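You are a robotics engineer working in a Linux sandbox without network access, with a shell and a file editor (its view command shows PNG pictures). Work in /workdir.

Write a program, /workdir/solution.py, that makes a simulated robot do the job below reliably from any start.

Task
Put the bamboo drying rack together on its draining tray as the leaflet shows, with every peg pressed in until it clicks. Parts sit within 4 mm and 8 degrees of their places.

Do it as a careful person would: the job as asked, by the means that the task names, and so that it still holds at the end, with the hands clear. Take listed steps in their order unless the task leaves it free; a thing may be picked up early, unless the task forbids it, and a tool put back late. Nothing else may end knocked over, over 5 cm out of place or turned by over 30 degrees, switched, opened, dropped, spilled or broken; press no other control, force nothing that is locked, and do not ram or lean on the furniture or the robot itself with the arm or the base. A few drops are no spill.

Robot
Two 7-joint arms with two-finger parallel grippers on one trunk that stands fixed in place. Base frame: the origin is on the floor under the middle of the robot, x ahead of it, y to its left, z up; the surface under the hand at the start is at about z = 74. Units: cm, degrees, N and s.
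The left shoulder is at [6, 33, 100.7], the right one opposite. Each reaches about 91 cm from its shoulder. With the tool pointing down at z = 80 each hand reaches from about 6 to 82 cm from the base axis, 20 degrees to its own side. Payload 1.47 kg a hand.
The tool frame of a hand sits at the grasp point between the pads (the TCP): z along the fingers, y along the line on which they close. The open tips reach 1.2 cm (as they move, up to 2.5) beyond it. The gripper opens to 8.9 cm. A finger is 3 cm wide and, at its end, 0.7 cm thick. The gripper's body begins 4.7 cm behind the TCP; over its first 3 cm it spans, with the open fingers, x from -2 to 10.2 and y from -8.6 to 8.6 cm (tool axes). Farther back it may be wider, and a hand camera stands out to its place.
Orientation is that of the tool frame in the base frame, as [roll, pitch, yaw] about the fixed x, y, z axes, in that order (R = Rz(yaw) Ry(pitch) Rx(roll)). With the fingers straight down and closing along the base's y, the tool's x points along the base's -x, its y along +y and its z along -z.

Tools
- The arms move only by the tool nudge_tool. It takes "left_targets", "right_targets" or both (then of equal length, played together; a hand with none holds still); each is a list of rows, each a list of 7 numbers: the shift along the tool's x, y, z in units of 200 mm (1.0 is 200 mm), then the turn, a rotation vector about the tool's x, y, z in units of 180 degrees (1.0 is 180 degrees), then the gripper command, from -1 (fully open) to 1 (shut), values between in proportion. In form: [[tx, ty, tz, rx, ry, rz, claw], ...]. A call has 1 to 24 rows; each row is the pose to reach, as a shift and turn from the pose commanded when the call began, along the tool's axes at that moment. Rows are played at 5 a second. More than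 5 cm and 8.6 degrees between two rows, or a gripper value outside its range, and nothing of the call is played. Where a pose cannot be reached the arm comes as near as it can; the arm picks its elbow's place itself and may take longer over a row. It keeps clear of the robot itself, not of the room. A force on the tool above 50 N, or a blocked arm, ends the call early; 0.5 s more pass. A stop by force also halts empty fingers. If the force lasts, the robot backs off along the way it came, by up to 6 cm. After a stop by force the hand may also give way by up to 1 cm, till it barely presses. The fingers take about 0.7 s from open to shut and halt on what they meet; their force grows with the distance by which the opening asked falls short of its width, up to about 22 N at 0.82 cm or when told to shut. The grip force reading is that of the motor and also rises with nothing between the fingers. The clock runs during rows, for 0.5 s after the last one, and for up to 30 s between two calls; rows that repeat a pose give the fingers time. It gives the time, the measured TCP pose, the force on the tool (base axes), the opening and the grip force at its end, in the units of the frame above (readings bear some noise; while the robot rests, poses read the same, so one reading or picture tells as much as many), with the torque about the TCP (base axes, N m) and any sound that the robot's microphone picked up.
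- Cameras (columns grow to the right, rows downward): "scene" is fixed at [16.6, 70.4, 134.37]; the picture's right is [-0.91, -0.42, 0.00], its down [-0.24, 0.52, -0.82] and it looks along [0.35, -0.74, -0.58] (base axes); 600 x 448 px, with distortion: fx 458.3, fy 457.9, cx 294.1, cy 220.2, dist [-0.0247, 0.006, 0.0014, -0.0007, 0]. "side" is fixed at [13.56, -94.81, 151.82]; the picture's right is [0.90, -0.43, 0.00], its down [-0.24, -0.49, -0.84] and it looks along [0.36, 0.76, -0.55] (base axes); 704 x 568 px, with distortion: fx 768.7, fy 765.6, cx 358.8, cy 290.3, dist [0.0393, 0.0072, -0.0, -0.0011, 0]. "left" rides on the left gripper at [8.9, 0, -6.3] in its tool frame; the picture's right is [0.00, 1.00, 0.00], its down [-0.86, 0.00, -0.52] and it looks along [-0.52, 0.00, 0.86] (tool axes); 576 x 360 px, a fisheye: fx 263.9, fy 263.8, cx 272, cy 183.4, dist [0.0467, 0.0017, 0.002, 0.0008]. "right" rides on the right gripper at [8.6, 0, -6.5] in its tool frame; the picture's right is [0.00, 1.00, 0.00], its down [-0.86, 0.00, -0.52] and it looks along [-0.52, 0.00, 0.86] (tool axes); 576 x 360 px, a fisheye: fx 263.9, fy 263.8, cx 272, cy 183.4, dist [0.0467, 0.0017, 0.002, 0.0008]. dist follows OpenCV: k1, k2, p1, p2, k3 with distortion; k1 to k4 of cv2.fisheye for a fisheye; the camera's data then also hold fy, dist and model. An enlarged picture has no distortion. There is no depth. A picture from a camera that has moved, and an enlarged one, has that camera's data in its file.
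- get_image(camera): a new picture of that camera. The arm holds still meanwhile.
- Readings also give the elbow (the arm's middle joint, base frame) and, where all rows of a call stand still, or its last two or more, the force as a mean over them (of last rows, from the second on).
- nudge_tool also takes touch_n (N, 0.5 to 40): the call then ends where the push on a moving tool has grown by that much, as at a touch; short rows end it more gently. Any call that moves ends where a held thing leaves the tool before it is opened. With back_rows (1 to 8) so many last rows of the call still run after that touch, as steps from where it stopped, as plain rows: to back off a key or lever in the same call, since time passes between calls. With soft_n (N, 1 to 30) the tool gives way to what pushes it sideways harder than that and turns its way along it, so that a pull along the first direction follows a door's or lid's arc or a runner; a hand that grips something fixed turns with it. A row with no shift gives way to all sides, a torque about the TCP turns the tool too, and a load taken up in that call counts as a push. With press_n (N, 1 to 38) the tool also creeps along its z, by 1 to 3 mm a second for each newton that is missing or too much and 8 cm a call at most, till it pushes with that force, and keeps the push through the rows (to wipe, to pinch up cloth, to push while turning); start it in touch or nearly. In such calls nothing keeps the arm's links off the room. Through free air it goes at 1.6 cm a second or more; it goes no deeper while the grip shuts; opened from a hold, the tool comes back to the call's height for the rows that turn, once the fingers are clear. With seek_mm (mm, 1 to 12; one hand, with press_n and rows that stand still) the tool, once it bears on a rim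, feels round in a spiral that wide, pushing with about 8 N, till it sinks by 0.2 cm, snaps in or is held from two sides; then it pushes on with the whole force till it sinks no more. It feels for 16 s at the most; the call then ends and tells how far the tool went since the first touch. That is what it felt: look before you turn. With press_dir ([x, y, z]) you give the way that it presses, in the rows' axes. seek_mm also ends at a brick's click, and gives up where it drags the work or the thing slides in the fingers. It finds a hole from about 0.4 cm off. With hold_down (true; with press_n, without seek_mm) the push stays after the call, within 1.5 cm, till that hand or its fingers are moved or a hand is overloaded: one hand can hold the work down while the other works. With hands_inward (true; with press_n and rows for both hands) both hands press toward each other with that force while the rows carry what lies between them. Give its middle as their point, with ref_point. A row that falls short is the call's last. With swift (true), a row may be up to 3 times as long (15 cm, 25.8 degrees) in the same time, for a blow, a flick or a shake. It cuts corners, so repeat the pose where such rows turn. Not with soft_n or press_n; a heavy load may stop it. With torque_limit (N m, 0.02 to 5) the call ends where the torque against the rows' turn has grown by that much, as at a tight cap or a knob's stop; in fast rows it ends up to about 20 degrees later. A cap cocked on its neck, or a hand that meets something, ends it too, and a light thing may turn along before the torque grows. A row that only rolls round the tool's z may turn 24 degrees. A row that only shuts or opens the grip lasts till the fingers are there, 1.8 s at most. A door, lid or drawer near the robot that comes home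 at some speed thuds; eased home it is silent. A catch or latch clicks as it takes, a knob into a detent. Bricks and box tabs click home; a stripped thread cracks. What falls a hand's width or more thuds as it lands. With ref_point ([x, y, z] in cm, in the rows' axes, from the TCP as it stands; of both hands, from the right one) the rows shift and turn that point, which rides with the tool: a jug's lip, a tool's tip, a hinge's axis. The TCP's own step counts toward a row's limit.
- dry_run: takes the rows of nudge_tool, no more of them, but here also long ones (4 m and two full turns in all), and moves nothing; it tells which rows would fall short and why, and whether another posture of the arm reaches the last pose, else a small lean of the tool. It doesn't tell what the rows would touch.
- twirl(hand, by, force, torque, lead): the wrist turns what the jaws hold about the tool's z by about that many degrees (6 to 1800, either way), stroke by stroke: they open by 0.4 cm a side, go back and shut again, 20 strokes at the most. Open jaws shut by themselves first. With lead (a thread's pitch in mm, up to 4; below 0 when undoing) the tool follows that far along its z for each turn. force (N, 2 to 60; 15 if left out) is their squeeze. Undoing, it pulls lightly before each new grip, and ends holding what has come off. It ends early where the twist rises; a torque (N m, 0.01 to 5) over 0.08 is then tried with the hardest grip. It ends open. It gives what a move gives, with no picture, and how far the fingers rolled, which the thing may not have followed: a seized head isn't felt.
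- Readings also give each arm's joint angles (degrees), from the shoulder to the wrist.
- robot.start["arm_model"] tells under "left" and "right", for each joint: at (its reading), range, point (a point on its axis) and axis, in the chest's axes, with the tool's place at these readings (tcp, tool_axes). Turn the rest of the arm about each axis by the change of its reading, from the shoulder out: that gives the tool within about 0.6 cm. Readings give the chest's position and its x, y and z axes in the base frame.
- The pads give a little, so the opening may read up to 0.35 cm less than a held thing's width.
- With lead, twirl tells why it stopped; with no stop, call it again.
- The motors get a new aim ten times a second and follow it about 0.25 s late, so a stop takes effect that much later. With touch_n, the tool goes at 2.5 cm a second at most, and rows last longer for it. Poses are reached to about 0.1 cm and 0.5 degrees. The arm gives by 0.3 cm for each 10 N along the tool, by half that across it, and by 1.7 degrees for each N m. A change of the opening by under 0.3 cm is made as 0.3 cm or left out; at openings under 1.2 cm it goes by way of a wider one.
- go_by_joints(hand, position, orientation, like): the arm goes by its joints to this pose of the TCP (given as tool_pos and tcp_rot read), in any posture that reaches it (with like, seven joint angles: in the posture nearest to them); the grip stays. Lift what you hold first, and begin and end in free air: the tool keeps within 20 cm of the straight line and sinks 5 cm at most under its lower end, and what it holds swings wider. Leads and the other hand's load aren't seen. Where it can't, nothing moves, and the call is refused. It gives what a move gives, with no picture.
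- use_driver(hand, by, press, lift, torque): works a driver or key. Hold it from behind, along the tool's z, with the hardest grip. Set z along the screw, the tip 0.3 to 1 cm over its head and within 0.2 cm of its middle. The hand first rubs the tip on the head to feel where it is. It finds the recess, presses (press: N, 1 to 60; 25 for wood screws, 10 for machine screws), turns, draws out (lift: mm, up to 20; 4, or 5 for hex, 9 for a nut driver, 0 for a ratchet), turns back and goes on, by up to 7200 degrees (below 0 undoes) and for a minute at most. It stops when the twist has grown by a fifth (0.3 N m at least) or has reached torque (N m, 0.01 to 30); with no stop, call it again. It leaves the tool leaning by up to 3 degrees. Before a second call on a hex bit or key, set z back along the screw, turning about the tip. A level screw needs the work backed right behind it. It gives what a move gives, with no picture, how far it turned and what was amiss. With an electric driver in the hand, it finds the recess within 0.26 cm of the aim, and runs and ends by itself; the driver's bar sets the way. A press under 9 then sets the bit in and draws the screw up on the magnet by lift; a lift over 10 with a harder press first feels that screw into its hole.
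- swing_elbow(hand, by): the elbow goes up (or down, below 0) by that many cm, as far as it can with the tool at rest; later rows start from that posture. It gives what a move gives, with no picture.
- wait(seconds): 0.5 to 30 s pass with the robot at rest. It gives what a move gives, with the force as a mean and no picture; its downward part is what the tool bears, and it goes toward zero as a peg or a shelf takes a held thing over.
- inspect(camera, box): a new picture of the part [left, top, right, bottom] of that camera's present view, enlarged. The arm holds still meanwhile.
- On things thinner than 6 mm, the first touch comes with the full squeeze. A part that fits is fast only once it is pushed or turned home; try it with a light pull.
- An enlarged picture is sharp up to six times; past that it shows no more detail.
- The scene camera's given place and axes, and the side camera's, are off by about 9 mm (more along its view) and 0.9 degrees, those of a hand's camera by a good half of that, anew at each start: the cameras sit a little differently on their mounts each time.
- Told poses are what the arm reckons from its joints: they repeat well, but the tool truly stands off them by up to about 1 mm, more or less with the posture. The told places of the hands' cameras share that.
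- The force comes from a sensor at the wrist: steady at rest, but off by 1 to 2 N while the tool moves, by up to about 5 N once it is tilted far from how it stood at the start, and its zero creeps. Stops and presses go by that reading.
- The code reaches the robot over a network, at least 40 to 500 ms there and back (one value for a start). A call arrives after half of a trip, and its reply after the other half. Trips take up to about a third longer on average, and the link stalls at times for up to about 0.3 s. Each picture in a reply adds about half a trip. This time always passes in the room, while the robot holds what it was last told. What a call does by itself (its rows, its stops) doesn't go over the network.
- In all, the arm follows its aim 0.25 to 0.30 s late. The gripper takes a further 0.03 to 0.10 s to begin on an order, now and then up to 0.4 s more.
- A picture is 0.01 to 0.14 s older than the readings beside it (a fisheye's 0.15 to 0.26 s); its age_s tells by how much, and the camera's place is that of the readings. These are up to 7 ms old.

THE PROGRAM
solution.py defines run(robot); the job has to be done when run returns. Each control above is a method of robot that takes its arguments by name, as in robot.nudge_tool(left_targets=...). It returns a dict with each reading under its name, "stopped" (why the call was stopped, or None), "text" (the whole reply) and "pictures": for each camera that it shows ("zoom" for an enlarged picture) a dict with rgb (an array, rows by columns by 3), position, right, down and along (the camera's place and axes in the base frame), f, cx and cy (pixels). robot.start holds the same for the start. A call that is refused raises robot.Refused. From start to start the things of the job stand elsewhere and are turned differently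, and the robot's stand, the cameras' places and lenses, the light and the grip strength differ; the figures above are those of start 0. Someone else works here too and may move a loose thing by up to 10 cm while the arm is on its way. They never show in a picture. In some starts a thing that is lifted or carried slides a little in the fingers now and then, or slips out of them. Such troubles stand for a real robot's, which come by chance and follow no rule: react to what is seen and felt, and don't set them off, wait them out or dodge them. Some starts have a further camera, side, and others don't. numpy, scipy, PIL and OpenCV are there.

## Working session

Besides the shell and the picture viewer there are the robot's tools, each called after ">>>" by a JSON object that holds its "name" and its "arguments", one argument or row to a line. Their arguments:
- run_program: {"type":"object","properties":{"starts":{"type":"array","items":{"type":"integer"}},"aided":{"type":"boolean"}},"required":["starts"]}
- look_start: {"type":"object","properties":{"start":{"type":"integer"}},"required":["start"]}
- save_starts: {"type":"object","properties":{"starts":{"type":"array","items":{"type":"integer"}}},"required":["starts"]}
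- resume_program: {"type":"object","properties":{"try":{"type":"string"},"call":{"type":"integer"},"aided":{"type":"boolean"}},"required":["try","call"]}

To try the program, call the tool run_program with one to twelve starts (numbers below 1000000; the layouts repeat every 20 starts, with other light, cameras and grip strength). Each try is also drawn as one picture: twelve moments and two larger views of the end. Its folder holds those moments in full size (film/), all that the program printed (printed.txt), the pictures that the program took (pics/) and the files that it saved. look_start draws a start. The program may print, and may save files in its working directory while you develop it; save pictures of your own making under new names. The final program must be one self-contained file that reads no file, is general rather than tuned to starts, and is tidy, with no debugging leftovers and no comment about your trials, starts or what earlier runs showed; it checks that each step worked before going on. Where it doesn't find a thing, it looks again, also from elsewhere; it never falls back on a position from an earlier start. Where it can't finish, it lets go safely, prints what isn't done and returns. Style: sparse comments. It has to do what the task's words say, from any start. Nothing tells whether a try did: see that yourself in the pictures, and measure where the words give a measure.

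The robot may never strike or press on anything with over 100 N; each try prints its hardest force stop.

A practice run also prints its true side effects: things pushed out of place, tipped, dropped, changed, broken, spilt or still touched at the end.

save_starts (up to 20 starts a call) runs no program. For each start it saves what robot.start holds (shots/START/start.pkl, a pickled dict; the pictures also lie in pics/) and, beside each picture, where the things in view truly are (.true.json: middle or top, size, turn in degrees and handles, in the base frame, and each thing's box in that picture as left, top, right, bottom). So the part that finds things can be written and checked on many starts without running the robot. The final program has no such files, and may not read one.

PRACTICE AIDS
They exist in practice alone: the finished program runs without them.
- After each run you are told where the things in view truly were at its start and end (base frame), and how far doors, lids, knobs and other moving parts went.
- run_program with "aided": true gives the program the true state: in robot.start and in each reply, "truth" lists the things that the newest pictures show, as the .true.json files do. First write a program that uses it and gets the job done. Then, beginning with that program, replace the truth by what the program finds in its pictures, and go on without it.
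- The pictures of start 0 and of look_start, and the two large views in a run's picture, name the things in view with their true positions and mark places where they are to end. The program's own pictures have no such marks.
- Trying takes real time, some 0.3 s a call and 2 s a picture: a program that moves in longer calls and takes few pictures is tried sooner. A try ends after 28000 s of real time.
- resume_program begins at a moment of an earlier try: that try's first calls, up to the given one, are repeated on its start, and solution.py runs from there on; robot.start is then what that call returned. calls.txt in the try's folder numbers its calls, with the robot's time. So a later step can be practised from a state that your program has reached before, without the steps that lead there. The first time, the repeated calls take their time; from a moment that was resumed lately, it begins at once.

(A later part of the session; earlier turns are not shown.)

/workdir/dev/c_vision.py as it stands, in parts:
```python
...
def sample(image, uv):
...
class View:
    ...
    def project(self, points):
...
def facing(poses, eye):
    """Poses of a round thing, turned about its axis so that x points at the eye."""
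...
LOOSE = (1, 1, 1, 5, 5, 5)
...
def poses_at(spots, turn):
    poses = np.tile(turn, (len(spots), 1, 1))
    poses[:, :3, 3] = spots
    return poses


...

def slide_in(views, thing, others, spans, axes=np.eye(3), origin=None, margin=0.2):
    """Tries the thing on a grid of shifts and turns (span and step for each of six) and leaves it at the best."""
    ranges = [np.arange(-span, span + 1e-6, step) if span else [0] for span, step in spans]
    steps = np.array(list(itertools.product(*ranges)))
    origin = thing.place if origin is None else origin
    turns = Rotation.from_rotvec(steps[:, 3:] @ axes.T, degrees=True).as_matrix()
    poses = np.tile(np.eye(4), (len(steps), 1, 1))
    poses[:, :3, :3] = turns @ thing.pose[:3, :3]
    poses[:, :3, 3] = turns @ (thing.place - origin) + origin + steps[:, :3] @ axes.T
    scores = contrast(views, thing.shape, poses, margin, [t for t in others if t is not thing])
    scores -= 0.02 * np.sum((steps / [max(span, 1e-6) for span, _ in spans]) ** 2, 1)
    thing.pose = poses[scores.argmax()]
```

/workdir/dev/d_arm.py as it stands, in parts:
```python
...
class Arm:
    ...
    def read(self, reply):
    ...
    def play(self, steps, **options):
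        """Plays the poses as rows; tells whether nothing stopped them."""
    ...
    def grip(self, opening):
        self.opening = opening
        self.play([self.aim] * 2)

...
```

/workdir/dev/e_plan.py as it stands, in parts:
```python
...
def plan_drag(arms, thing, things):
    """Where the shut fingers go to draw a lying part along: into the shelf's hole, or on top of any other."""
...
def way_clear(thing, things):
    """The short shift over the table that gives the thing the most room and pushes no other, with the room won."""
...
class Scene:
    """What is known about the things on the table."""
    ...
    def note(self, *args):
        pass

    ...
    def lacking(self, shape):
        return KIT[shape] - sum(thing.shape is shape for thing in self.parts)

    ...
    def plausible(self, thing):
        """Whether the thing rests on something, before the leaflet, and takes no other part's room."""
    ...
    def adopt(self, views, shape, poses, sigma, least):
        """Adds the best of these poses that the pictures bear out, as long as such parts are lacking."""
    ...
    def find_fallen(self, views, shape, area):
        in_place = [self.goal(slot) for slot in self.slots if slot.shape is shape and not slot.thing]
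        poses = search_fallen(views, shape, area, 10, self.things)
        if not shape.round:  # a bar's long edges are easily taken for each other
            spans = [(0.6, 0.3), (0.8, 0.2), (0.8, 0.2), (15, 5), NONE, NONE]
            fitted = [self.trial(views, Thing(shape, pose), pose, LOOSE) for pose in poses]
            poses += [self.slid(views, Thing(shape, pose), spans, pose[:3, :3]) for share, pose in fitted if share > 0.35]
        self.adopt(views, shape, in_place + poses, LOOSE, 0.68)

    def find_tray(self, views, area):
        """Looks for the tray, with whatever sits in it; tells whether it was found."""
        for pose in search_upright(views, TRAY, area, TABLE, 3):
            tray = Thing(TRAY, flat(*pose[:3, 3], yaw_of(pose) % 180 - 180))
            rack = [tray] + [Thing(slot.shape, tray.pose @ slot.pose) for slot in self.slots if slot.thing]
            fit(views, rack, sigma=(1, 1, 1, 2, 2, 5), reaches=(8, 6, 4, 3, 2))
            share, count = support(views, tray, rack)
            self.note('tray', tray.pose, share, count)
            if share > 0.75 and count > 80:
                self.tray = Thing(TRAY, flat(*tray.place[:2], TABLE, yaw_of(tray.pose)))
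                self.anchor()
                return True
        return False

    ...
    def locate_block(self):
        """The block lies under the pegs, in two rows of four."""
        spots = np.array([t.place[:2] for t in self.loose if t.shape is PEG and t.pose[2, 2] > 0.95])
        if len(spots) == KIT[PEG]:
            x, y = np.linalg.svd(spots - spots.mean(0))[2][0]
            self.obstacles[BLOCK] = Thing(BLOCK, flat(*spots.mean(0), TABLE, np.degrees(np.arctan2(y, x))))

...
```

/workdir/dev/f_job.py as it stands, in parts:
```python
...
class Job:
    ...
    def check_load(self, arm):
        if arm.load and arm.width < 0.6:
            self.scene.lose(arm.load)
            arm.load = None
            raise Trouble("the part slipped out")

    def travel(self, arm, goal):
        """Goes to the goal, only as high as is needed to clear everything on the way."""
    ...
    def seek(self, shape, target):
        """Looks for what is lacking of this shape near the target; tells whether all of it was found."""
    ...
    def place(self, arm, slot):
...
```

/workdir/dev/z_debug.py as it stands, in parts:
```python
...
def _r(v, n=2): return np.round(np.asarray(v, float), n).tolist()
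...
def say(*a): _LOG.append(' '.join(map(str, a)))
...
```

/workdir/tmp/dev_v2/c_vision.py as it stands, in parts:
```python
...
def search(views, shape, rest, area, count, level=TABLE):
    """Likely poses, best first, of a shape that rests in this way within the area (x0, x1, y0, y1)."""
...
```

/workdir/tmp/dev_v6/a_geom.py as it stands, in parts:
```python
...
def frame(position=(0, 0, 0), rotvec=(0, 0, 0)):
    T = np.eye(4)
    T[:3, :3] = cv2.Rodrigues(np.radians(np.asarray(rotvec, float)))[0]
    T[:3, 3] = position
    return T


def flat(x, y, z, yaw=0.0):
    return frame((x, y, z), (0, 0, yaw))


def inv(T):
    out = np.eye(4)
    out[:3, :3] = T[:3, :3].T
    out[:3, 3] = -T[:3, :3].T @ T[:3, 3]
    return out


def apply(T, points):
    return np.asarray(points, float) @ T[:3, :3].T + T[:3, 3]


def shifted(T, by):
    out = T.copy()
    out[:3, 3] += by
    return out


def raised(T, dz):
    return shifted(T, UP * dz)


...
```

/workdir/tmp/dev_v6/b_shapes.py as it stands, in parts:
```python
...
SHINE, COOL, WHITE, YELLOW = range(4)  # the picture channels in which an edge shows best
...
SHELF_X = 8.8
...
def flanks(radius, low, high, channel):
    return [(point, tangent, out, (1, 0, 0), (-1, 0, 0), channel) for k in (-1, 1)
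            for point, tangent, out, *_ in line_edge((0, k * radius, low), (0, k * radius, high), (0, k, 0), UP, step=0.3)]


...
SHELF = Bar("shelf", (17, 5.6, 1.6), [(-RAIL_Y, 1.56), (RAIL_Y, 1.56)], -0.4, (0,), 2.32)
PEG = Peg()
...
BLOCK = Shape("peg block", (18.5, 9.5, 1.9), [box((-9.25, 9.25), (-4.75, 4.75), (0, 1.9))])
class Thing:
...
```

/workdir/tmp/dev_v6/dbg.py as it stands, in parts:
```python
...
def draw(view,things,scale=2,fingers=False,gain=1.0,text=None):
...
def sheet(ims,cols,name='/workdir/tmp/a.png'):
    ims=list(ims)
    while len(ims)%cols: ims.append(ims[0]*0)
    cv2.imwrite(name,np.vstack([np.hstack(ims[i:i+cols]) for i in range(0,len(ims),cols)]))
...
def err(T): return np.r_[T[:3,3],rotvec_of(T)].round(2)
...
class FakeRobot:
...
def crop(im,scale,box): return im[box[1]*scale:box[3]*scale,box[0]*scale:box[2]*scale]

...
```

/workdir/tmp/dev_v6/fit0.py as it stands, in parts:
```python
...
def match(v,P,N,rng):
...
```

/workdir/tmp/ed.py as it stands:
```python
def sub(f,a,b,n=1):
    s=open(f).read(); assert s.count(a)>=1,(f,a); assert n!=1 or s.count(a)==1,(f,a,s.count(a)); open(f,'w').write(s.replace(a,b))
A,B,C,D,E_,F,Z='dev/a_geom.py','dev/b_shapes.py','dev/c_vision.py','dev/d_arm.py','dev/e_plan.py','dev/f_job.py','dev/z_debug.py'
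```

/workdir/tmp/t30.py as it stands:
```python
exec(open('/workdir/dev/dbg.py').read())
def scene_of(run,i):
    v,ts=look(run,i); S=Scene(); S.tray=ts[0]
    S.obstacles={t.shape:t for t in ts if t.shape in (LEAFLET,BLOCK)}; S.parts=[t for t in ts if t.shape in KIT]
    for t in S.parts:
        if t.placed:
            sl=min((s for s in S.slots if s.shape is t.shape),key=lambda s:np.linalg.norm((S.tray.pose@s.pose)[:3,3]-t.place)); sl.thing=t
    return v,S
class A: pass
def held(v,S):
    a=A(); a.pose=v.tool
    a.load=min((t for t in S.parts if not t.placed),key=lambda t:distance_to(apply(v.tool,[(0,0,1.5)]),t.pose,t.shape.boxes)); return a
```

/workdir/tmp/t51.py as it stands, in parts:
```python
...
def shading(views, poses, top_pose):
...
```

```bash
cd /workdir; python - <<'E'
exec(open('tmp/ed.py').read())
sub(C,'''def slide_in(views''','''def shading(views, poses):
    """For many poses of a lying peg: how much brighter it is along its crest than on both flanks."""
    cuts = [(z, 0.56) for z in np.arange(-2.9, 4, 0.55)] + [(-3.9, 0.35), (-3.5, 0.35)]
    spots = np.array([[(0, k * radius, z) for k in (0, -1, 1)] for z, radius in cuts])
    total = 0
    for view in views:
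        turned = facing(poses, view.eye)
        points = np.einsum("kij,nmj->knmi", turned[:, :3, :3], spots) + turned[:, None, None, :3, 3]
        points[:, :, 0, 2] += 0.4
        shine = sample(view.channels, view.project(points))[..., SHINE]
        total += np.tanh((shine[..., 0] - shine[..., 1:].max(-1)) / 25).mean(1)
    return total / len(views)


def search_on(views, shelf):
    """The likeliest pose of a peg that lies on the shelf, whose colour it shares, and the score of that."""
    z = (SHELF.size[2] + PEG.size[0]) / 2
    spots = apply(shelf.pose, [(x, y, z) for x in np.arange(-8.4, 8.5, 0.3) for y in np.arange(-2.8, 2.9, 0.2)])
    grids = [poses_at(spots, flat(0, 0, 0, yaw) @ frame(rotvec=(0, 90, 0))) for yaw in range(0, 360, 3)]
    scores = np.concatenate([shading(views, poses) for poses in grids])
    return np.concatenate(grids)[scores.argmax()], scores.max()


def slide_in(views''')
sub(E_,'''        self.adopt(views, shape, in_place + poses, LOOSE, 0.68)
''','''        self.adopt(views, shape, in_place + poses, LOOSE, 0.68)
        for shelf in self.parts[:] if shape is PEG and self.lacking(PEG) else ():
            if shelf.shape is SHELF:
                pose, score = search_on(views, shelf)
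                self.note('on shelf', pose, score)
                if score > 0.5 and self.plausible(Thing(PEG, pose)):
                    self.parts.append(Thing(PEG, pose))
''')
E
cat > tmp/pegdrop.py <<'E'

# ---- test: pegs are let go over the shelf
_place0 = Job.place; _done = set(); _rngs = []
def _place3(self, arm, slot):
    if slot.shape is PEG and slot.name not in _done and len(_done) < 6:
        _done.add(slot.name); s = self.scene
        if not _rngs: _rngs.append(np.random.default_rng(int(s.tray.place[0] * 1e6) % 100000))
        r = _rngs[0]; spot = apply(s.tray.pose, (SHELF_X + r.uniform(-3, 3), r.uniform(-8, 6), 0))
        tool = shifted(arm.aim, np.r_[spot[:2], 84.4] - arm.load.place)
        self.travel(arm, tool); say('FORCED DROP peg', _r(arm.load.place, 1))
        arm.opening = arm.width + 1.0; arm.play([arm.aim, shifted(raised(arm.aim, 0.5), (0, 1.5, 0)), shifted(raised(arm.aim, 3), (0, 3, 0)), shifted(raised(arm.aim, 6), (0, 3, 0))]); arm.grip(0)
        self.check_load(arm)
    return _place0(self, arm, slot)
Job.place = _place3
def _recover(self):
    s = self.scene
    for shape, lead in list(s.leads.items()):
        self.seek(shape, lead); s.leads.pop(shape, None)
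    s.locate_block()
Job.recover = _recover
_next = Scene.next_slot
def _next2(self):
    for slot in self.slots:
        if slot.tries >= 4 or (slot.shape is PEG and not slot.thing and not any(t.shape is PEG for t in self.loose) and PEG not in self.leads): slot.tries = 9
    return _next(self)
Scene.next_slot = _next2
_seek0 = Job.seek
def _seek3(self, shape, target):
    out = _seek0(self, shape, target); T = _TRUTH[0]; T = T['things'] if isinstance(T, dict) else T or []
    say('TRUTH', [{k: v for k, v in t.items() if k in ('centre', 'tilt', 'yaw', 'up', 'axis')} for t in T if t.get('name') == 'bamboo peg' and (t.get('tilt') or 0) > 6])
    return out
Job.seek = _seek3
E
./build.sh dev/z_debug.py tmp/pegdrop.py; python - <<'E'
import pickle,glob
for f in sorted(glob.glob('/workdir/runs/*/looks.pkl'))[::-1]:
    L=pickle.load(open(f,'rb'))
    t=[l['truth'] for l in L if l.get('truth')]
    if t:
        T=t[-1]; T=T['things'] if isinstance(T,dict) else T; print(f,[x for x in T if x.get('name')=='bamboo peg'][:1]); break
E
```

```text
/workdir/runs/018_start115/looks.pkl [{'name': 'bamboo peg', 'centre': [34.3, -12.7, 79.1], 'size': [1.3, 1.3, 8.5], 'yaw': -96.0, 'tilt': 0, 'foot_top_z': [74.9, 83.4]}]
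```

>>> {"name": "run_program", "arguments": {
  "starts": [421,423,428,431],
  "aided": true
}}

```text
start 421: the program ran to its end; ended at 1946 s after 595 calls; force stops 0; side effects: none; picture: runs/024_start421/film.png
truly, at the start (base frame, cm): notched rail middle [35.1, -1.4, 75.6], turned -90.0 degrees; notched rail middle [41.0, -0.1, 75.6], turned -83.0 degrees; drilled slat middle [37.0, 26.7, 75.0], turned 1.0 degrees; drilled slat middle [41.6, 23.3, 75.0], turned 1.0 degrees; drilled slat middle [45.4, 31.1, 75.0], turned -3.0 degrees; drilled slat middle [52.3, 26.8, 75.0], turned -6.0 degrees; cup shelf middle [64.6, 27.4, 74.8], turned 42.0 degrees; chopstick cup middle [68.7, -4.5, 79.0], turned -94.0 degrees; bamboo peg middle [50.1, -17.0, 79.1], turned -120.0 degrees; bamboo peg middle [47.8, -20.9, 79.1], turned -120.0 degrees; bamboo peg middle [53.9, -19.3, 79.1], turned -120.0 degrees; bamboo peg middle [51.6, -23.1, 79.1], turned -120.0 degrees; bamboo peg middle [57.7, -21.5, 79.1], turned -120.0 degrees; bamboo peg middle [55.4, -25.4, 79.1], turned -120.0 degrees; bamboo peg middle [61.5, -23.7, 79.1], turned -120.0 degrees; bamboo peg middle [59.2, -27.6, 79.1], turned -120.0 degrees
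truly, at the end (base frame, cm): notched rail middle [49.4, 1.3, 76.0], turned -90.0 degrees; notched rail middle [61.3, 1.5, 76.0], turned -90.0 degrees; drilled slat middle [55.3, 12.0, 77.2], turned 91.0 degrees; drilled slat middle [55.3, 3.2, 77.2], turned 91.0 degrees; drilled slat middle [55.4, -1.2, 77.2], turned -89.0 degrees; drilled slat middle [55.3, 7.6, 77.2], turned 91.0 degrees; cup shelf middle [55.5, -7.4, 77.0], turned 91.0 degrees; chopstick cup middle [69.0, -2.0, 76.2], turned -31.0 degrees; bamboo peg middle [58.3, 12.0, 81.5], turned -5.0 degrees; bamboo peg middle [58.4, -1.1, 81.5], turned -82.0 degrees; bamboo peg middle [52.6, -6.8, 75.0], turned -25.0 degrees; bamboo peg middle [57.2, -18.4, 74.7], turned -121.0 degrees; bamboo peg middle [58.3, 7.6, 81.5], turned -103.0 degrees; bamboo peg middle [52.3, 11.9, 81.5], turned -77.0 degrees; bamboo peg middle [59.6, -7.4, 75.1], turned 176.0 degrees; bamboo peg middle [52.3, 7.5, 81.5], turned -78.0 degrees
Not done: far peg of slat 3, near peg of slat 3, near peg of slat 4, cup
real 3264s 15 troubles

start 423: the program ran to its end; ended at 1865 s after 527 calls; force stops 0; side effects: none; picture: runs/024_start423/film.png
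truly, at the start (base frame, cm): notched rail middle [39.0, 2.2, 75.6], turned -96.0 degrees; notched rail middle [45.4, -1.6, 75.6], turned -82.0 degrees; drilled slat middle [39.2, 30.8, 75.0], turned 0.0 degrees; drilled slat middle [44.5, 28.3, 75.0], turned 13.0 degrees; drilled slat middle [50.2, 27.7, 75.0], turned 2.0 degrees; drilled slat middle [61.7, 28.6, 75.0], turned -16.0 degrees; cup shelf middle [70.9, 26.4, 74.8], turned -3.0 degrees; chopstick cup middle [71.3, -25.3, 79.0], turned 33.0 degrees; bamboo peg middle [47.3, -19.6, 79.1], turned -93.0 degrees; bamboo peg middle [47.1, -24.1, 79.1], turned -93.0 degrees; bamboo peg middle [51.7, -19.9, 79.1], turned -93.0 degrees; bamboo peg middle [51.5, -24.3, 79.1], turned -93.0 degrees; bamboo peg middle [56.1, -20.1, 79.1], turned -93.0 degrees; bamboo peg middle [55.9, -24.6, 79.1], turned -93.0 degrees; bamboo peg middle [60.5, -20.3, 79.1], turned -93.0 degrees; bamboo peg middle [60.3, -24.8, 79.1], turned -93.0 degrees
truly, at the end (base frame, cm): notched rail middle [66.2, 1.3, 76.0], turned -90.0 degrees; notched rail middle [54.2, 1.4, 76.0], turned -90.0 degrees; drilled slat middle [60.3, -1.3, 77.2], turned 90.0 degrees; drilled slat middle [60.3, 11.9, 77.2], turned 90.0 degrees; drilled slat middle [60.3, 3.2, 77.2], turned 90.0 degrees; drilled slat middle [60.2, 7.5, 77.2], turned -90.0 degrees; cup shelf middle [60.3, -7.4, 77.0], turned 90.0 degrees; chopstick cup middle [60.4, -8.0, 80.6], turned 50.0 degrees; bamboo peg middle [63.3, 3.2, 81.6], turned 27.0 degrees; bamboo peg middle [57.2, 7.5, 81.5], turned -51.0 degrees; bamboo peg middle [63.2, 7.5, 81.5], turned -27.0 degrees; bamboo peg middle [61.2, -7.1, 75.0], turned -84.0 degrees; bamboo peg middle [63.3, 11.9, 81.5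], turned -51.0 degrees; bamboo peg middle [57.2, 3.1, 81.6], turned 169.0 degrees; bamboo peg middle [57.3, 11.9, 81.5], turned 45.0 degrees; bamboo peg middle [62.1, -3.3, 76.5], turned -99.0 degrees
Not done: far peg of slat 4, near peg of slat 4, cup
real 2523s 12 troubles

start 428: the program ran to its end; ended at 1509 s after 517 calls; force stops 0; side effects: dr peg31 on the floor; picture: runs/024_start428/film.png
truly, at the start (base frame, cm): notched rail middle [50.7, -3.0, 75.6], turned 92.0 degrees; notched rail middle [55.9, -3.3, 75.6], turned -84.0 degrees; drilled slat middle [49.4, 27.3, 75.0], turned 1.0 degrees; drilled slat middle [55.4, 26.3, 75.0], turned 17.0 degrees; drilled slat middle [64.9, 28.4, 75.0], turned -15.0 degrees; drilled slat middle [71.5, 26.0, 75.0], turned 177.0 degrees; cup shelf middle [81.4, 26.5, 74.8], turned -166.0 degrees; chopstick cup middle [83.1, -21.2, 79.0], turned 27.0 degrees; bamboo peg middle [61.9, -23.6, 79.1], turned -69.0 degrees; bamboo peg middle [63.5, -27.8, 79.1], turned -69.0 degrees; bamboo peg middle [66.0, -22.0, 79.1], turned -69.0 degrees; bamboo peg middle [67.6, -26.2, 79.1], turned -69.0 degrees; bamboo peg middle [70.1, -20.4, 79.1], turned -69.0 degrees; bamboo peg middle [71.7, -24.6, 79.1], turned -69.0 degrees; bamboo peg middle [74.2, -18.8, 79.1], turned -69.0 degrees; bamboo peg middle [75.8, -23.0, 79.1], turned -69.0 degrees
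truly, at the end (base frame, cm): notched rail middle [64.2, 1.3, 76.0], turned -90.0 degrees; notched rail middle [76.2, 1.3, 76.0], turned -90.0 degrees; drilled slat middle [70.3, -1.3, 77.2], turned 90.0 degrees; drilled slat middle [70.2, 11.9, 77.2], turned 90.0 degrees; drilled slat middle [70.3, 7.5, 77.2], turned -90.0 degrees; drilled slat middle [70.3, 3.1, 77.2], turned -90.0 degrees; cup shelf middle [70.3, -7.5, 77.0], turned -90.0 degrees; chopstick cup middle [70.4, -7.4, 79.4], turned -15.0 degrees; bamboo peg middle [73.3, 7.5, 81.6], turned 9.0 degrees; bamboo peg middle [67.3, 7.5, 81.5], turned 3.0 degrees; bamboo peg middle [11.4, -19.3, 5.2], turned -71.0 degrees; bamboo peg middle [67.2, 3.1, 81.6], turned 3.0 degrees; bamboo peg middle [73.3, 3.1, 81.5], turned -154.0 degrees; bamboo peg middle [67.2, 11.9, 81.5], turned -39.0 degrees; bamboo peg middle [73.1, 11.9, 81.6], turned -62.0 degrees; bamboo peg middle [13.4, -40.2, 0.7], turned 117.0 degrees
Not done: far peg of slat 4, near peg of slat 4
real 2221s 13 troubles

start 431: the program ran to its end; ended at 1791 s after 616 calls; force stops 0; side effects: none; picture: runs/024_start431/film.png
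truly, at the start (base frame, cm): notched rail middle [48.9, 3.8, 75.6], turned -91.0 degrees; notched rail middle [57.2, 2.7, 75.6], turned -91.0 degrees; drilled slat middle [50.4, 33.8, 75.0], turned -178.0 degrees; drilled slat middle [55.5, 29.3, 75.0], turned -9.0 degrees; drilled slat middle [61.6, 35.9, 75.0], turned -6.0 degrees; drilled slat middle [71.3, 32.3, 75.0], turned -9.0 degrees; cup shelf middle [79.9, 32.8, 74.8], turned -178.0 degrees; chopstick cup middle [75.9, -16.2, 79.0], turned 115.0 degrees; bamboo peg middle [48.9, -16.8, 79.1], turned -81.0 degrees; bamboo peg middle [49.6, -21.2, 79.1], turned -81.0 degrees; bamboo peg middle [53.3, -16.1, 79.1], turned -81.0 degrees; bamboo peg middle [54.0, -20.5, 79.1], turned -81.0 degrees; bamboo peg middle [57.6, -15.4, 79.1], turned -81.0 degrees; bamboo peg middle [58.3, -19.9, 79.1], turned -81.0 degrees; bamboo peg middle [62.0, -14.7, 79.1], turned -81.0 degrees; bamboo peg middle [62.7, -19.2, 79.1], turned -81.0 degrees
truly, at the end (base frame, cm): notched rail middle [76.1, 6.5, 76.0], turned -90.0 degrees; notched rail middle [64.1, 6.6, 76.0], turned -90.0 degrees; drilled slat middle [70.1, 3.9, 77.2], turned -90.0 degrees; drilled slat middle [70.1, 8.4, 77.2], turned -90.0 degrees; drilled slat middle [70.1, 17.2, 77.2], turned -90.0 degrees; drilled slat middle [70.1, 12.8, 77.2], turned -90.0 degrees; cup shelf middle [70.1, -2.2, 77.1], turned -90.0 degrees; chopstick cup middle [73.8, -16.5, 79.0], turned -66.0 degrees; bamboo peg middle [67.1, 12.8, 81.5], turned -6.0 degrees; bamboo peg middle [73.1, 12.8, 81.5], turned -52.0 degrees; bamboo peg middle [71.7, -2.6, 76.9], turned -21.0 degrees; bamboo peg middle [71.4, -2.3, 75.0], turned 119.0 degrees; bamboo peg middle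 [73.1, 17.2, 81.5], turned -75.0 degrees; bamboo peg middle [65.1, 3.2, 78.8], turned -7.0 degrees; bamboo peg middle [73.1, 8.4, 81.5], turned 101.0 degrees; bamboo peg middle [67.1, 17.2, 81.5], turned -5.0 degrees
Not done: near peg of slat 3, far peg of slat 4, near peg of slat 4, cup
real 2904s 11 troubles
```

```bash
cd /workdir; python - <<'E'
import re
for s in (421,423,428,431):
    print('###',s); last=''; L=None; line=''
    for l in open(f'runs/024_start{s}/log.txt'):
        l=l.rstrip()
        m=re.search(r'#(\d+) look (\d+)',l)
        if m: n,L=m.groups()
        if l.startswith('FORCED'):
            print(line); line=f'#{n} DROP'
        elif not line: continue
        elif re.match(r'\s+found peg',l):
            v=[float(x) for x in re.findall(r'-?[\d.]+',l)]; t=f' F({v[0]:.0f},{v[1]:.0f},{v[2]:.1f})'
            line+=t+f'{v[-1]:.2f}@{L}'
        elif 'on shelf' in l:
            v=[float(x) for x in re.findall(r'-?[\d.]+',l)]; line+=f' S({v[0]:.1f},{v[1]:.1f}){v[-1]:.2f}@{L}'
        elif l.startswith('TRUTH'):
            T=eval(l[6:]); t=' T'+''.join(f"({t['centre'][0]:.1f},{t['centre'][1]:.1f},{t['centre'][2]:.1f} t{t['tilt']})" for t in T)
            if t!=last: line+=t
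            last=t
        elif l.startswith('TROUBLE') and 'slipped' not in l: line+=' !'+l.split(': ')[1][4:22]
        elif l.startswith((' HANDOVER',' DRAG by',' SET')): line+=' '+l[1:4]
        elif 'pressed True' in l: line+=' click'
    print(line)
E
```

```text
### 421

#124 DROP S(54.5,-9.3)0.41@41 T(60.1,-0.6,78.8 t90) click
#158 DROP S(53.0,-9.5)0.39@50 T(60.2,-0.6,78.8 t90)(53.7,-6.6,77.4 t49) click
#192 DROP S(58.1,-9.3)0.38@59 T(60.2,-0.6,78.8 t90)(53.7,-7.3,77.1 t55)(56.6,-6.6,77.3 t50) click
#226 DROP F(52,-2,79.0)0.90@68 S(53.3,-9.3)0.40@68 T(60.2,-0.6,78.8 t90)(53.7,-7.3,77.1 t55)(51.7,-1.5,78.8 t90)(56.6,-6.9,77.2 t53) click !fingers did not cl S(53.3,-9.5)0.41@76 T(60.2,-0.6,78.8 t90)(53.7,-7.5,77.0 t56)(51.1,-1.1,78.8 t90)(56.6,-7.0,77.2 t54) !art for it can be  S(57.8,-9.2)0.43@80 !art for it can be  S(57.8,-9.3)0.43@84 !art for it can be  F(51,-1,79.0)0.70@88 S(57.5,-9.3)0.44@88 HAN
#317 DROP F(57,-18,74.6)1.00@97 F(63,0,78.9)0.80@97 S(58.1,-9.3)0.41@97 T(62.9,0.2,78.8 t90)(53.7,-7.5,77.0 t56)(57.2,-18.4,74.7 t90)(56.3,-7.7,76.9 t58) HAN click !art for it can be  F(57,-18,74.6)0.96@107 F(58,-5,78.5)0.80@107 S(57.5,-5.6)0.39@107 T(53.7,-7.5,77.0 t56)(57.2,-18.4,74.7 t90)(56.3,-7.6,76.9 t58) !fingers did not cl S(58.0,-9.2)0.41@112 !part does not go i SET !part does not go i SET T(54.1,-7.5,77.0 t56)(57.2,-18.4,74.7 t90)(57.1,-7.5,77.0 t56) !part does not go i SET !part does not go i SET T(55.0,-8.7,76.6 t64)(57.2,-18.4,74.7 t90)(56.9,-8.0,77.2 t52)
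### 423

#125 DROP F(60,-8,78.7)0.84@41 T(60.1,-7.5,78.4 t90) click
#159 DROP F(66,-3,78.9)0.93@50 T(60.1,-7.5,78.4 t90)(66.0,-3.1,78.7 t85) click
#193 DROP F(55,-1,79.0)0.86@59 T(60.1,-7.5,78.4 t90)(66.0,-3.1,78.8 t85)(54.3,-1.4,78.8 t90) click
#227 DROP F(61,-3,75.0)0.94@68 T(60.1,-7.6,78.4 t90)(60.8,-3.3,75.1 t90)(66.0,-3.1,78.8 t85)(54.3,-1.4,78.8 t90) click HAN
#275 DROP F(62,-9,78.4)0.89@80 F(62,-3,77.7)0.82@80 S(62.0,-8.9)0.67@80 T(62.0,-8.7,78.4 t90)(61.2,-7.3,75.1 t90)(66.0,-3.2,78.8 t85)(61.9,-3.2,77.2 t125) HAN click F(62,-3,76.7)0.96@90 F(67,-4,78.8)0.93@90 S(68.1,-4.7)0.45@90 T(61.2,-7.3,75.1 t90)(67.4,-3.8,78.7 t85)(62.1,-3.3,76.5 t114) HAN
#351 DROP F(56,-3,78.8)0.92@99 S(57.9,-9.5)0.32@99 T(61.2,-7.3,75.1 t90)(55.9,-3.0,78.8 t85)(62.1,-3.3,76.5 t114) HAN click !art for it can be  F(62,-3,76.7)0.89@109 S(63.3,-9.3)0.35@109 T(61.2,-7.3,75.1 t90)(62.1,-3.3,76.5 t113) !art for it can be  F(63,-3,76.8)0.90@113 S(63.3,-9.3)0.37@113 !art for it can be  F(62,-3,76.7)0.97@117 S(63.3,-9.3)0.38@117 !art for it can be  F(62,-3,76.7)0.95@121 S(63.3,-9.3)0.38@121 !part does not sit  T(61.2,-7.1,75.0 t90)(62.1,-3.3,76.5 t113) !art for it can be 
### 428

#197 DROP S(67.9,-9.3)0.27@62 T(11.4,-19.3,5.2 t90) click
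#235 DROP S(73.6,-8.3)0.50@71 T(11.4,-19.3,5.2 t90)(74.0,-8.0,78.4 t90) click
#269 DROP F(66,-17,74.6)0.96@80 S(73.9,-8.2)0.48@80 T(11.4,-19.3,5.2 t90)(66.0,-17.5,74.7 t90)(74.0,-8.0,78.4 t90) click
#303 DROP F(72,-2,79.0)0.91@89 S(73.9,-8.2)0.48@89 T(11.4,-19.3,5.2 t90)(71.9,-0.7,78.8 t90)(66.0,-17.5,74.7 t90)(74.0,-8.0,78.4 t90) click HAN
#349 DROP F(67,-13,76.5)0.96@101 S(73.9,-8.2)0.48@101 T(11.4,-19.3,5.2 t90)(71.9,-0.7,78.8 t90)(66.6,-13.2,76.5 t58)(74.0,-8.0,78.4 t90) !part is not where  HAN click HAN
#422 DROP F(72,-1,79.0)0.90@117 S(68.3,-5.0)0.30@117 T(11.4,-19.3,5.2 t90)(71.9,-1.0,78.8 t90)(13.4,-40.2,0.7 t90) HAN click
### 431

#136 DROP F(71,5,79.1)0.86@43 T(71.1,5.1,78.8 t90) click
#171 DROP F(65,1,79.4)0.70@52 T(65.0,1.3,78.7 t86)(71.2,5.1,78.8 t90) click !arm did not get th SET !fingers did not cl F(56,-15,79.0)0.74@63 S(65.4,0.4)0.13@63 T(56.5,-14.5,79.2 t23)(65.0,1.3,78.7 t86)(71.2,5.1,78.8 t90) !part is not where  click
#259 DROP S(65.2,0.5)0.67@73 T(56.2,-14.6,79.1 t24)(65.0,1.3,78.7 t86)(71.2,5.1,78.8 t90) click F(56,-15,79.0)0.71@80 S(72.9,-3.8)0.22@80 T(56.1,-14.6,79.1 t25)(65.0,1.3,78.7 t86)(71.2,5.1,78.8 t90)
#308 DROP S(65.0,0.1)0.38@86 T(71.4,-2.0,77.1 t55)(68.9,-0.8,77.5 t48)(65.0,1.3,78.7 t86)(71.2,5.1,78.8 t90) HAN click !part does not go i SET T(71.2,-2.0,77.0 t56)(68.9,-0.6,77.4 t49)(65.0,1.4,78.7 t86) HAN !part does not go i SET T(71.7,-2.5,76.9 t59)(69.7,-1.0,77.1 t55)(65.2,1.5,78.7 t87) HAN HAN HAN !part is not where  SET T(71.5,-2.5,76.9 t58)(69.9,-0.4,77.1 t55)(65.1,1.5,78.7 t87) HAN !part does not go i SET T(71.5,-2.6,77.0 t56)(71.4,-2.2,75.1 t90)(65.0,1.3,78.7 t86)
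```

```bash
cd /workdir; python - <<'E'
import re,glob,numpy as np
n=0;runs=0
for f in sorted(glob.glob('runs/0*/log.txt')):
    if int(f[5:8])<12 or int(f[5:8])==24: continue
    runs+=1; L=open(f).read().split('\n'); tray=None; forced=False; plan=None
    for i,l in enumerate(L):
        m=re.match(r'\s+observe tray at \[(.*?)\]',l)
        if m: tray=np.array(eval(m.group(1)))
        m=re.match(r' plan \w+ (\w+) \[(.*?)\]',l)
        if m: plan=(m.group(1),np.array(eval(m.group(2)))); forced=False
        if 'FORCED' in l: forced=True
        if l.startswith('TROUBLE') and 'slipped' in l and not forced:
            fo=next((re.match(r'\s+found %s \[(.*?)\]'%plan[0],x) for x in L[i:i+400] if re.match(r'\s+found %s'%plan[0],x)),None)
            p=np.array(eval(fo.group(1)))[:3] if fo else None
            print(f[5:17],plan[0],'from',(plan[1]-tray)[:2].round(0),'to',None if p is None else (p-tray).round(1), 'd',None if p is None else np.linalg.norm((p-plan[1])[:2]).round(0)); n+=1
print(n,runs)
E
```

```text
014_start100 rail from [-15.   2.] to [-13.3   2.2   0.7] d 2.0
014_start100 slat from [-20.  28.] to [-12.   20.3   3.1] d 11.0
014_start100 peg from [ -1. -30.] to [ -0.8 -30.1   5.2] d 0.0
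015_start100 peg from [ -9. -32.] to [-15.  -16.9   0.7] d 16.0
019_start202 slat from [-20.  26.] to [-19.6  25.2   1. ] d 1.0
019_start205 slat from [-9. 28.] to [-8.1 27.8  1. ] d 1.0
019_start207 shelf from [11. 30.] to [10.4 26.5  0.8] d 3.0
019_start207 shelf from [10. 27.] to [ 8.6 17.6  0.8] d 9.0
019_start208 slat from [ 1. 25.] to [ 1.2 25.3  1. ] d 1.0
020_start213 peg from [ -6. -28.] to [  1.9 -27.8   0.6] d 8.0
021_start302 slat from [-20.  26.] to [-22.8  26.9   0.9] d 3.0
021_start303 rail from [-15.  -3.] to [-16.7  -3.4   0.7] d 2.0
021_start319 rail from [-20.   1.] to [-4.8  0.5  1.8] d 15.0
021_start319 rail from [-5.  1.] to [-4.8  0.6  1.8] d 0.0
022_start400 slat from [-8. 24.] to [-3.9 24.2  0.9] d 4.0
022_start414 slat from [16. 12.] to [16.5 11.8  1. ] d 1.0
022_start414 peg from [-10. -26.] to [ -3.  -20.4   0.6] d 9.0
022_start414 peg from [-16.  -3.] to [-12.2   1.6   0.6] d 6.0Traceback (most recent call last):
  File "<stdin>", line 15, in <module>
TypeError: unsupported operand type(s) for -: 'float' and 'NoneType'
```

```bash
cd /workdir; python - <<'E'
exec(open('tmp/ed.py').read())
s=open(C).read(); a=s.index('def shading('); b=s.index('def slide_in('); open(C,'w').write(s[:a]+s[b:])
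s=open(E_).read(); a=s.index('        for shelf in self.parts[:]'); b=s.index('\n    def find_tray'); open(E_,'w').write(s[:a]+s[b:])
E
cat > tmp/t52.py <<'E'
exec(open('/workdir/tmp/t30.py').read())
run='024_start421'
v,S=scene_of(run,108); job=Job(FakeRobot(1)); B=S.obstacles[BLOCK]
for t in S.loose:
    if t.shape is PEG:
        h=plan_drag(job.arms,t,S.things); print(err(t.pose),apply(inv(B.pose),t.place),way_clear(t,S.things),h and (h.cost,h.arm.side,err(h.tool)))
ims=[]
for i in (94,95,96,97):
    v,_=scene_of(run,i); u=v.project(B.place).astype(int); x0=np.clip(u[0]-110,0,356); y0=np.clip(u[1]-80,0,200)
    im=draw(v,[],3)
    for z in (0,1.9):
        P=apply(B.pose,[(x,y,z) for x,y in [(-9.25,-4.75),(9.25,-4.75),(9.25,4.75),(-9.25,4.75),(-9.25,-4.75)]]); P=np.vstack([np.linspace(a,b,10) for a,b in zip(P,P[1:])])
        cv2.polylines(im,[((v.project(P)+.5)*3).astype(np.int32)],False,(255,0,255) if z else (255,255,0),1)
    ims.append(crop(im,3,(x0,y0,x0+220,y0+160)))
sheet(ims,2)
E
python tmp/t52.py
```

```text
[ 57.32 -18.45  74.64 -24.56 -87.55 -24.56] [0.316 4.672 0.64 ] (np.float64(1.6130653430312434), array([3.864, 1.035, 0.   ])) None
[  57.74   -4.6    78.53  -77.76 -127.45  -23.71] [-6.416 16.784  4.529] (0, None) (np.float64(0.0), 'left', array([ 57.74,  -4.6 ,  85.17, 153.66, -93.75,   0.  ]))
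```

View /workdir/tmp/a.png

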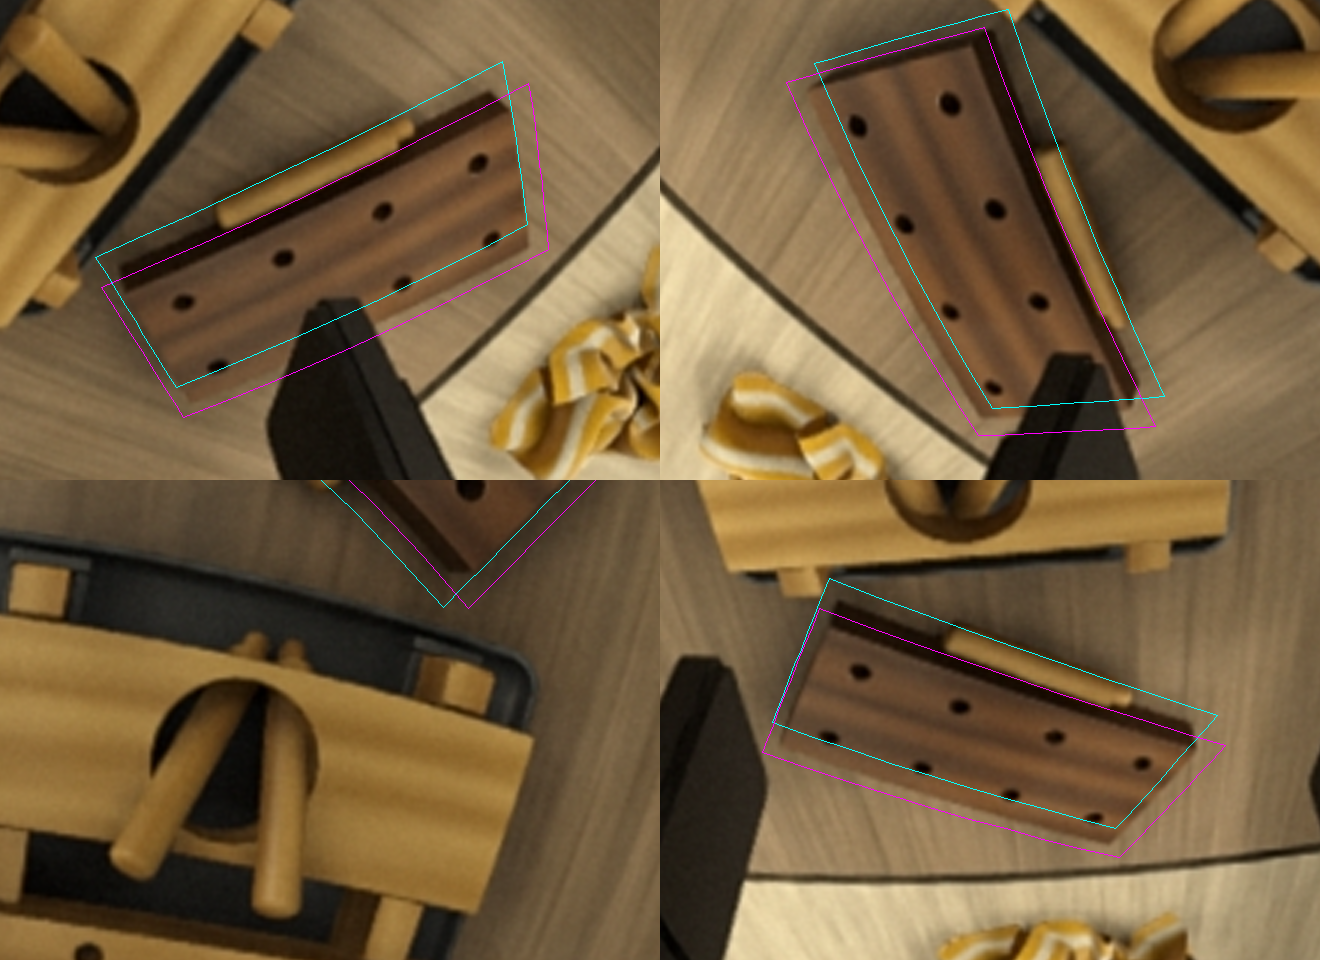

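```bash
cd /workdir; sed -i 's/9\.25/8.8/g; s/4\.75/4.0/g; s/for z in (0,1.9)/for z in (0,1.8)/' tmp/t52.py; python tmp/t52.py >/dev/null
```

```text
(no output)
```

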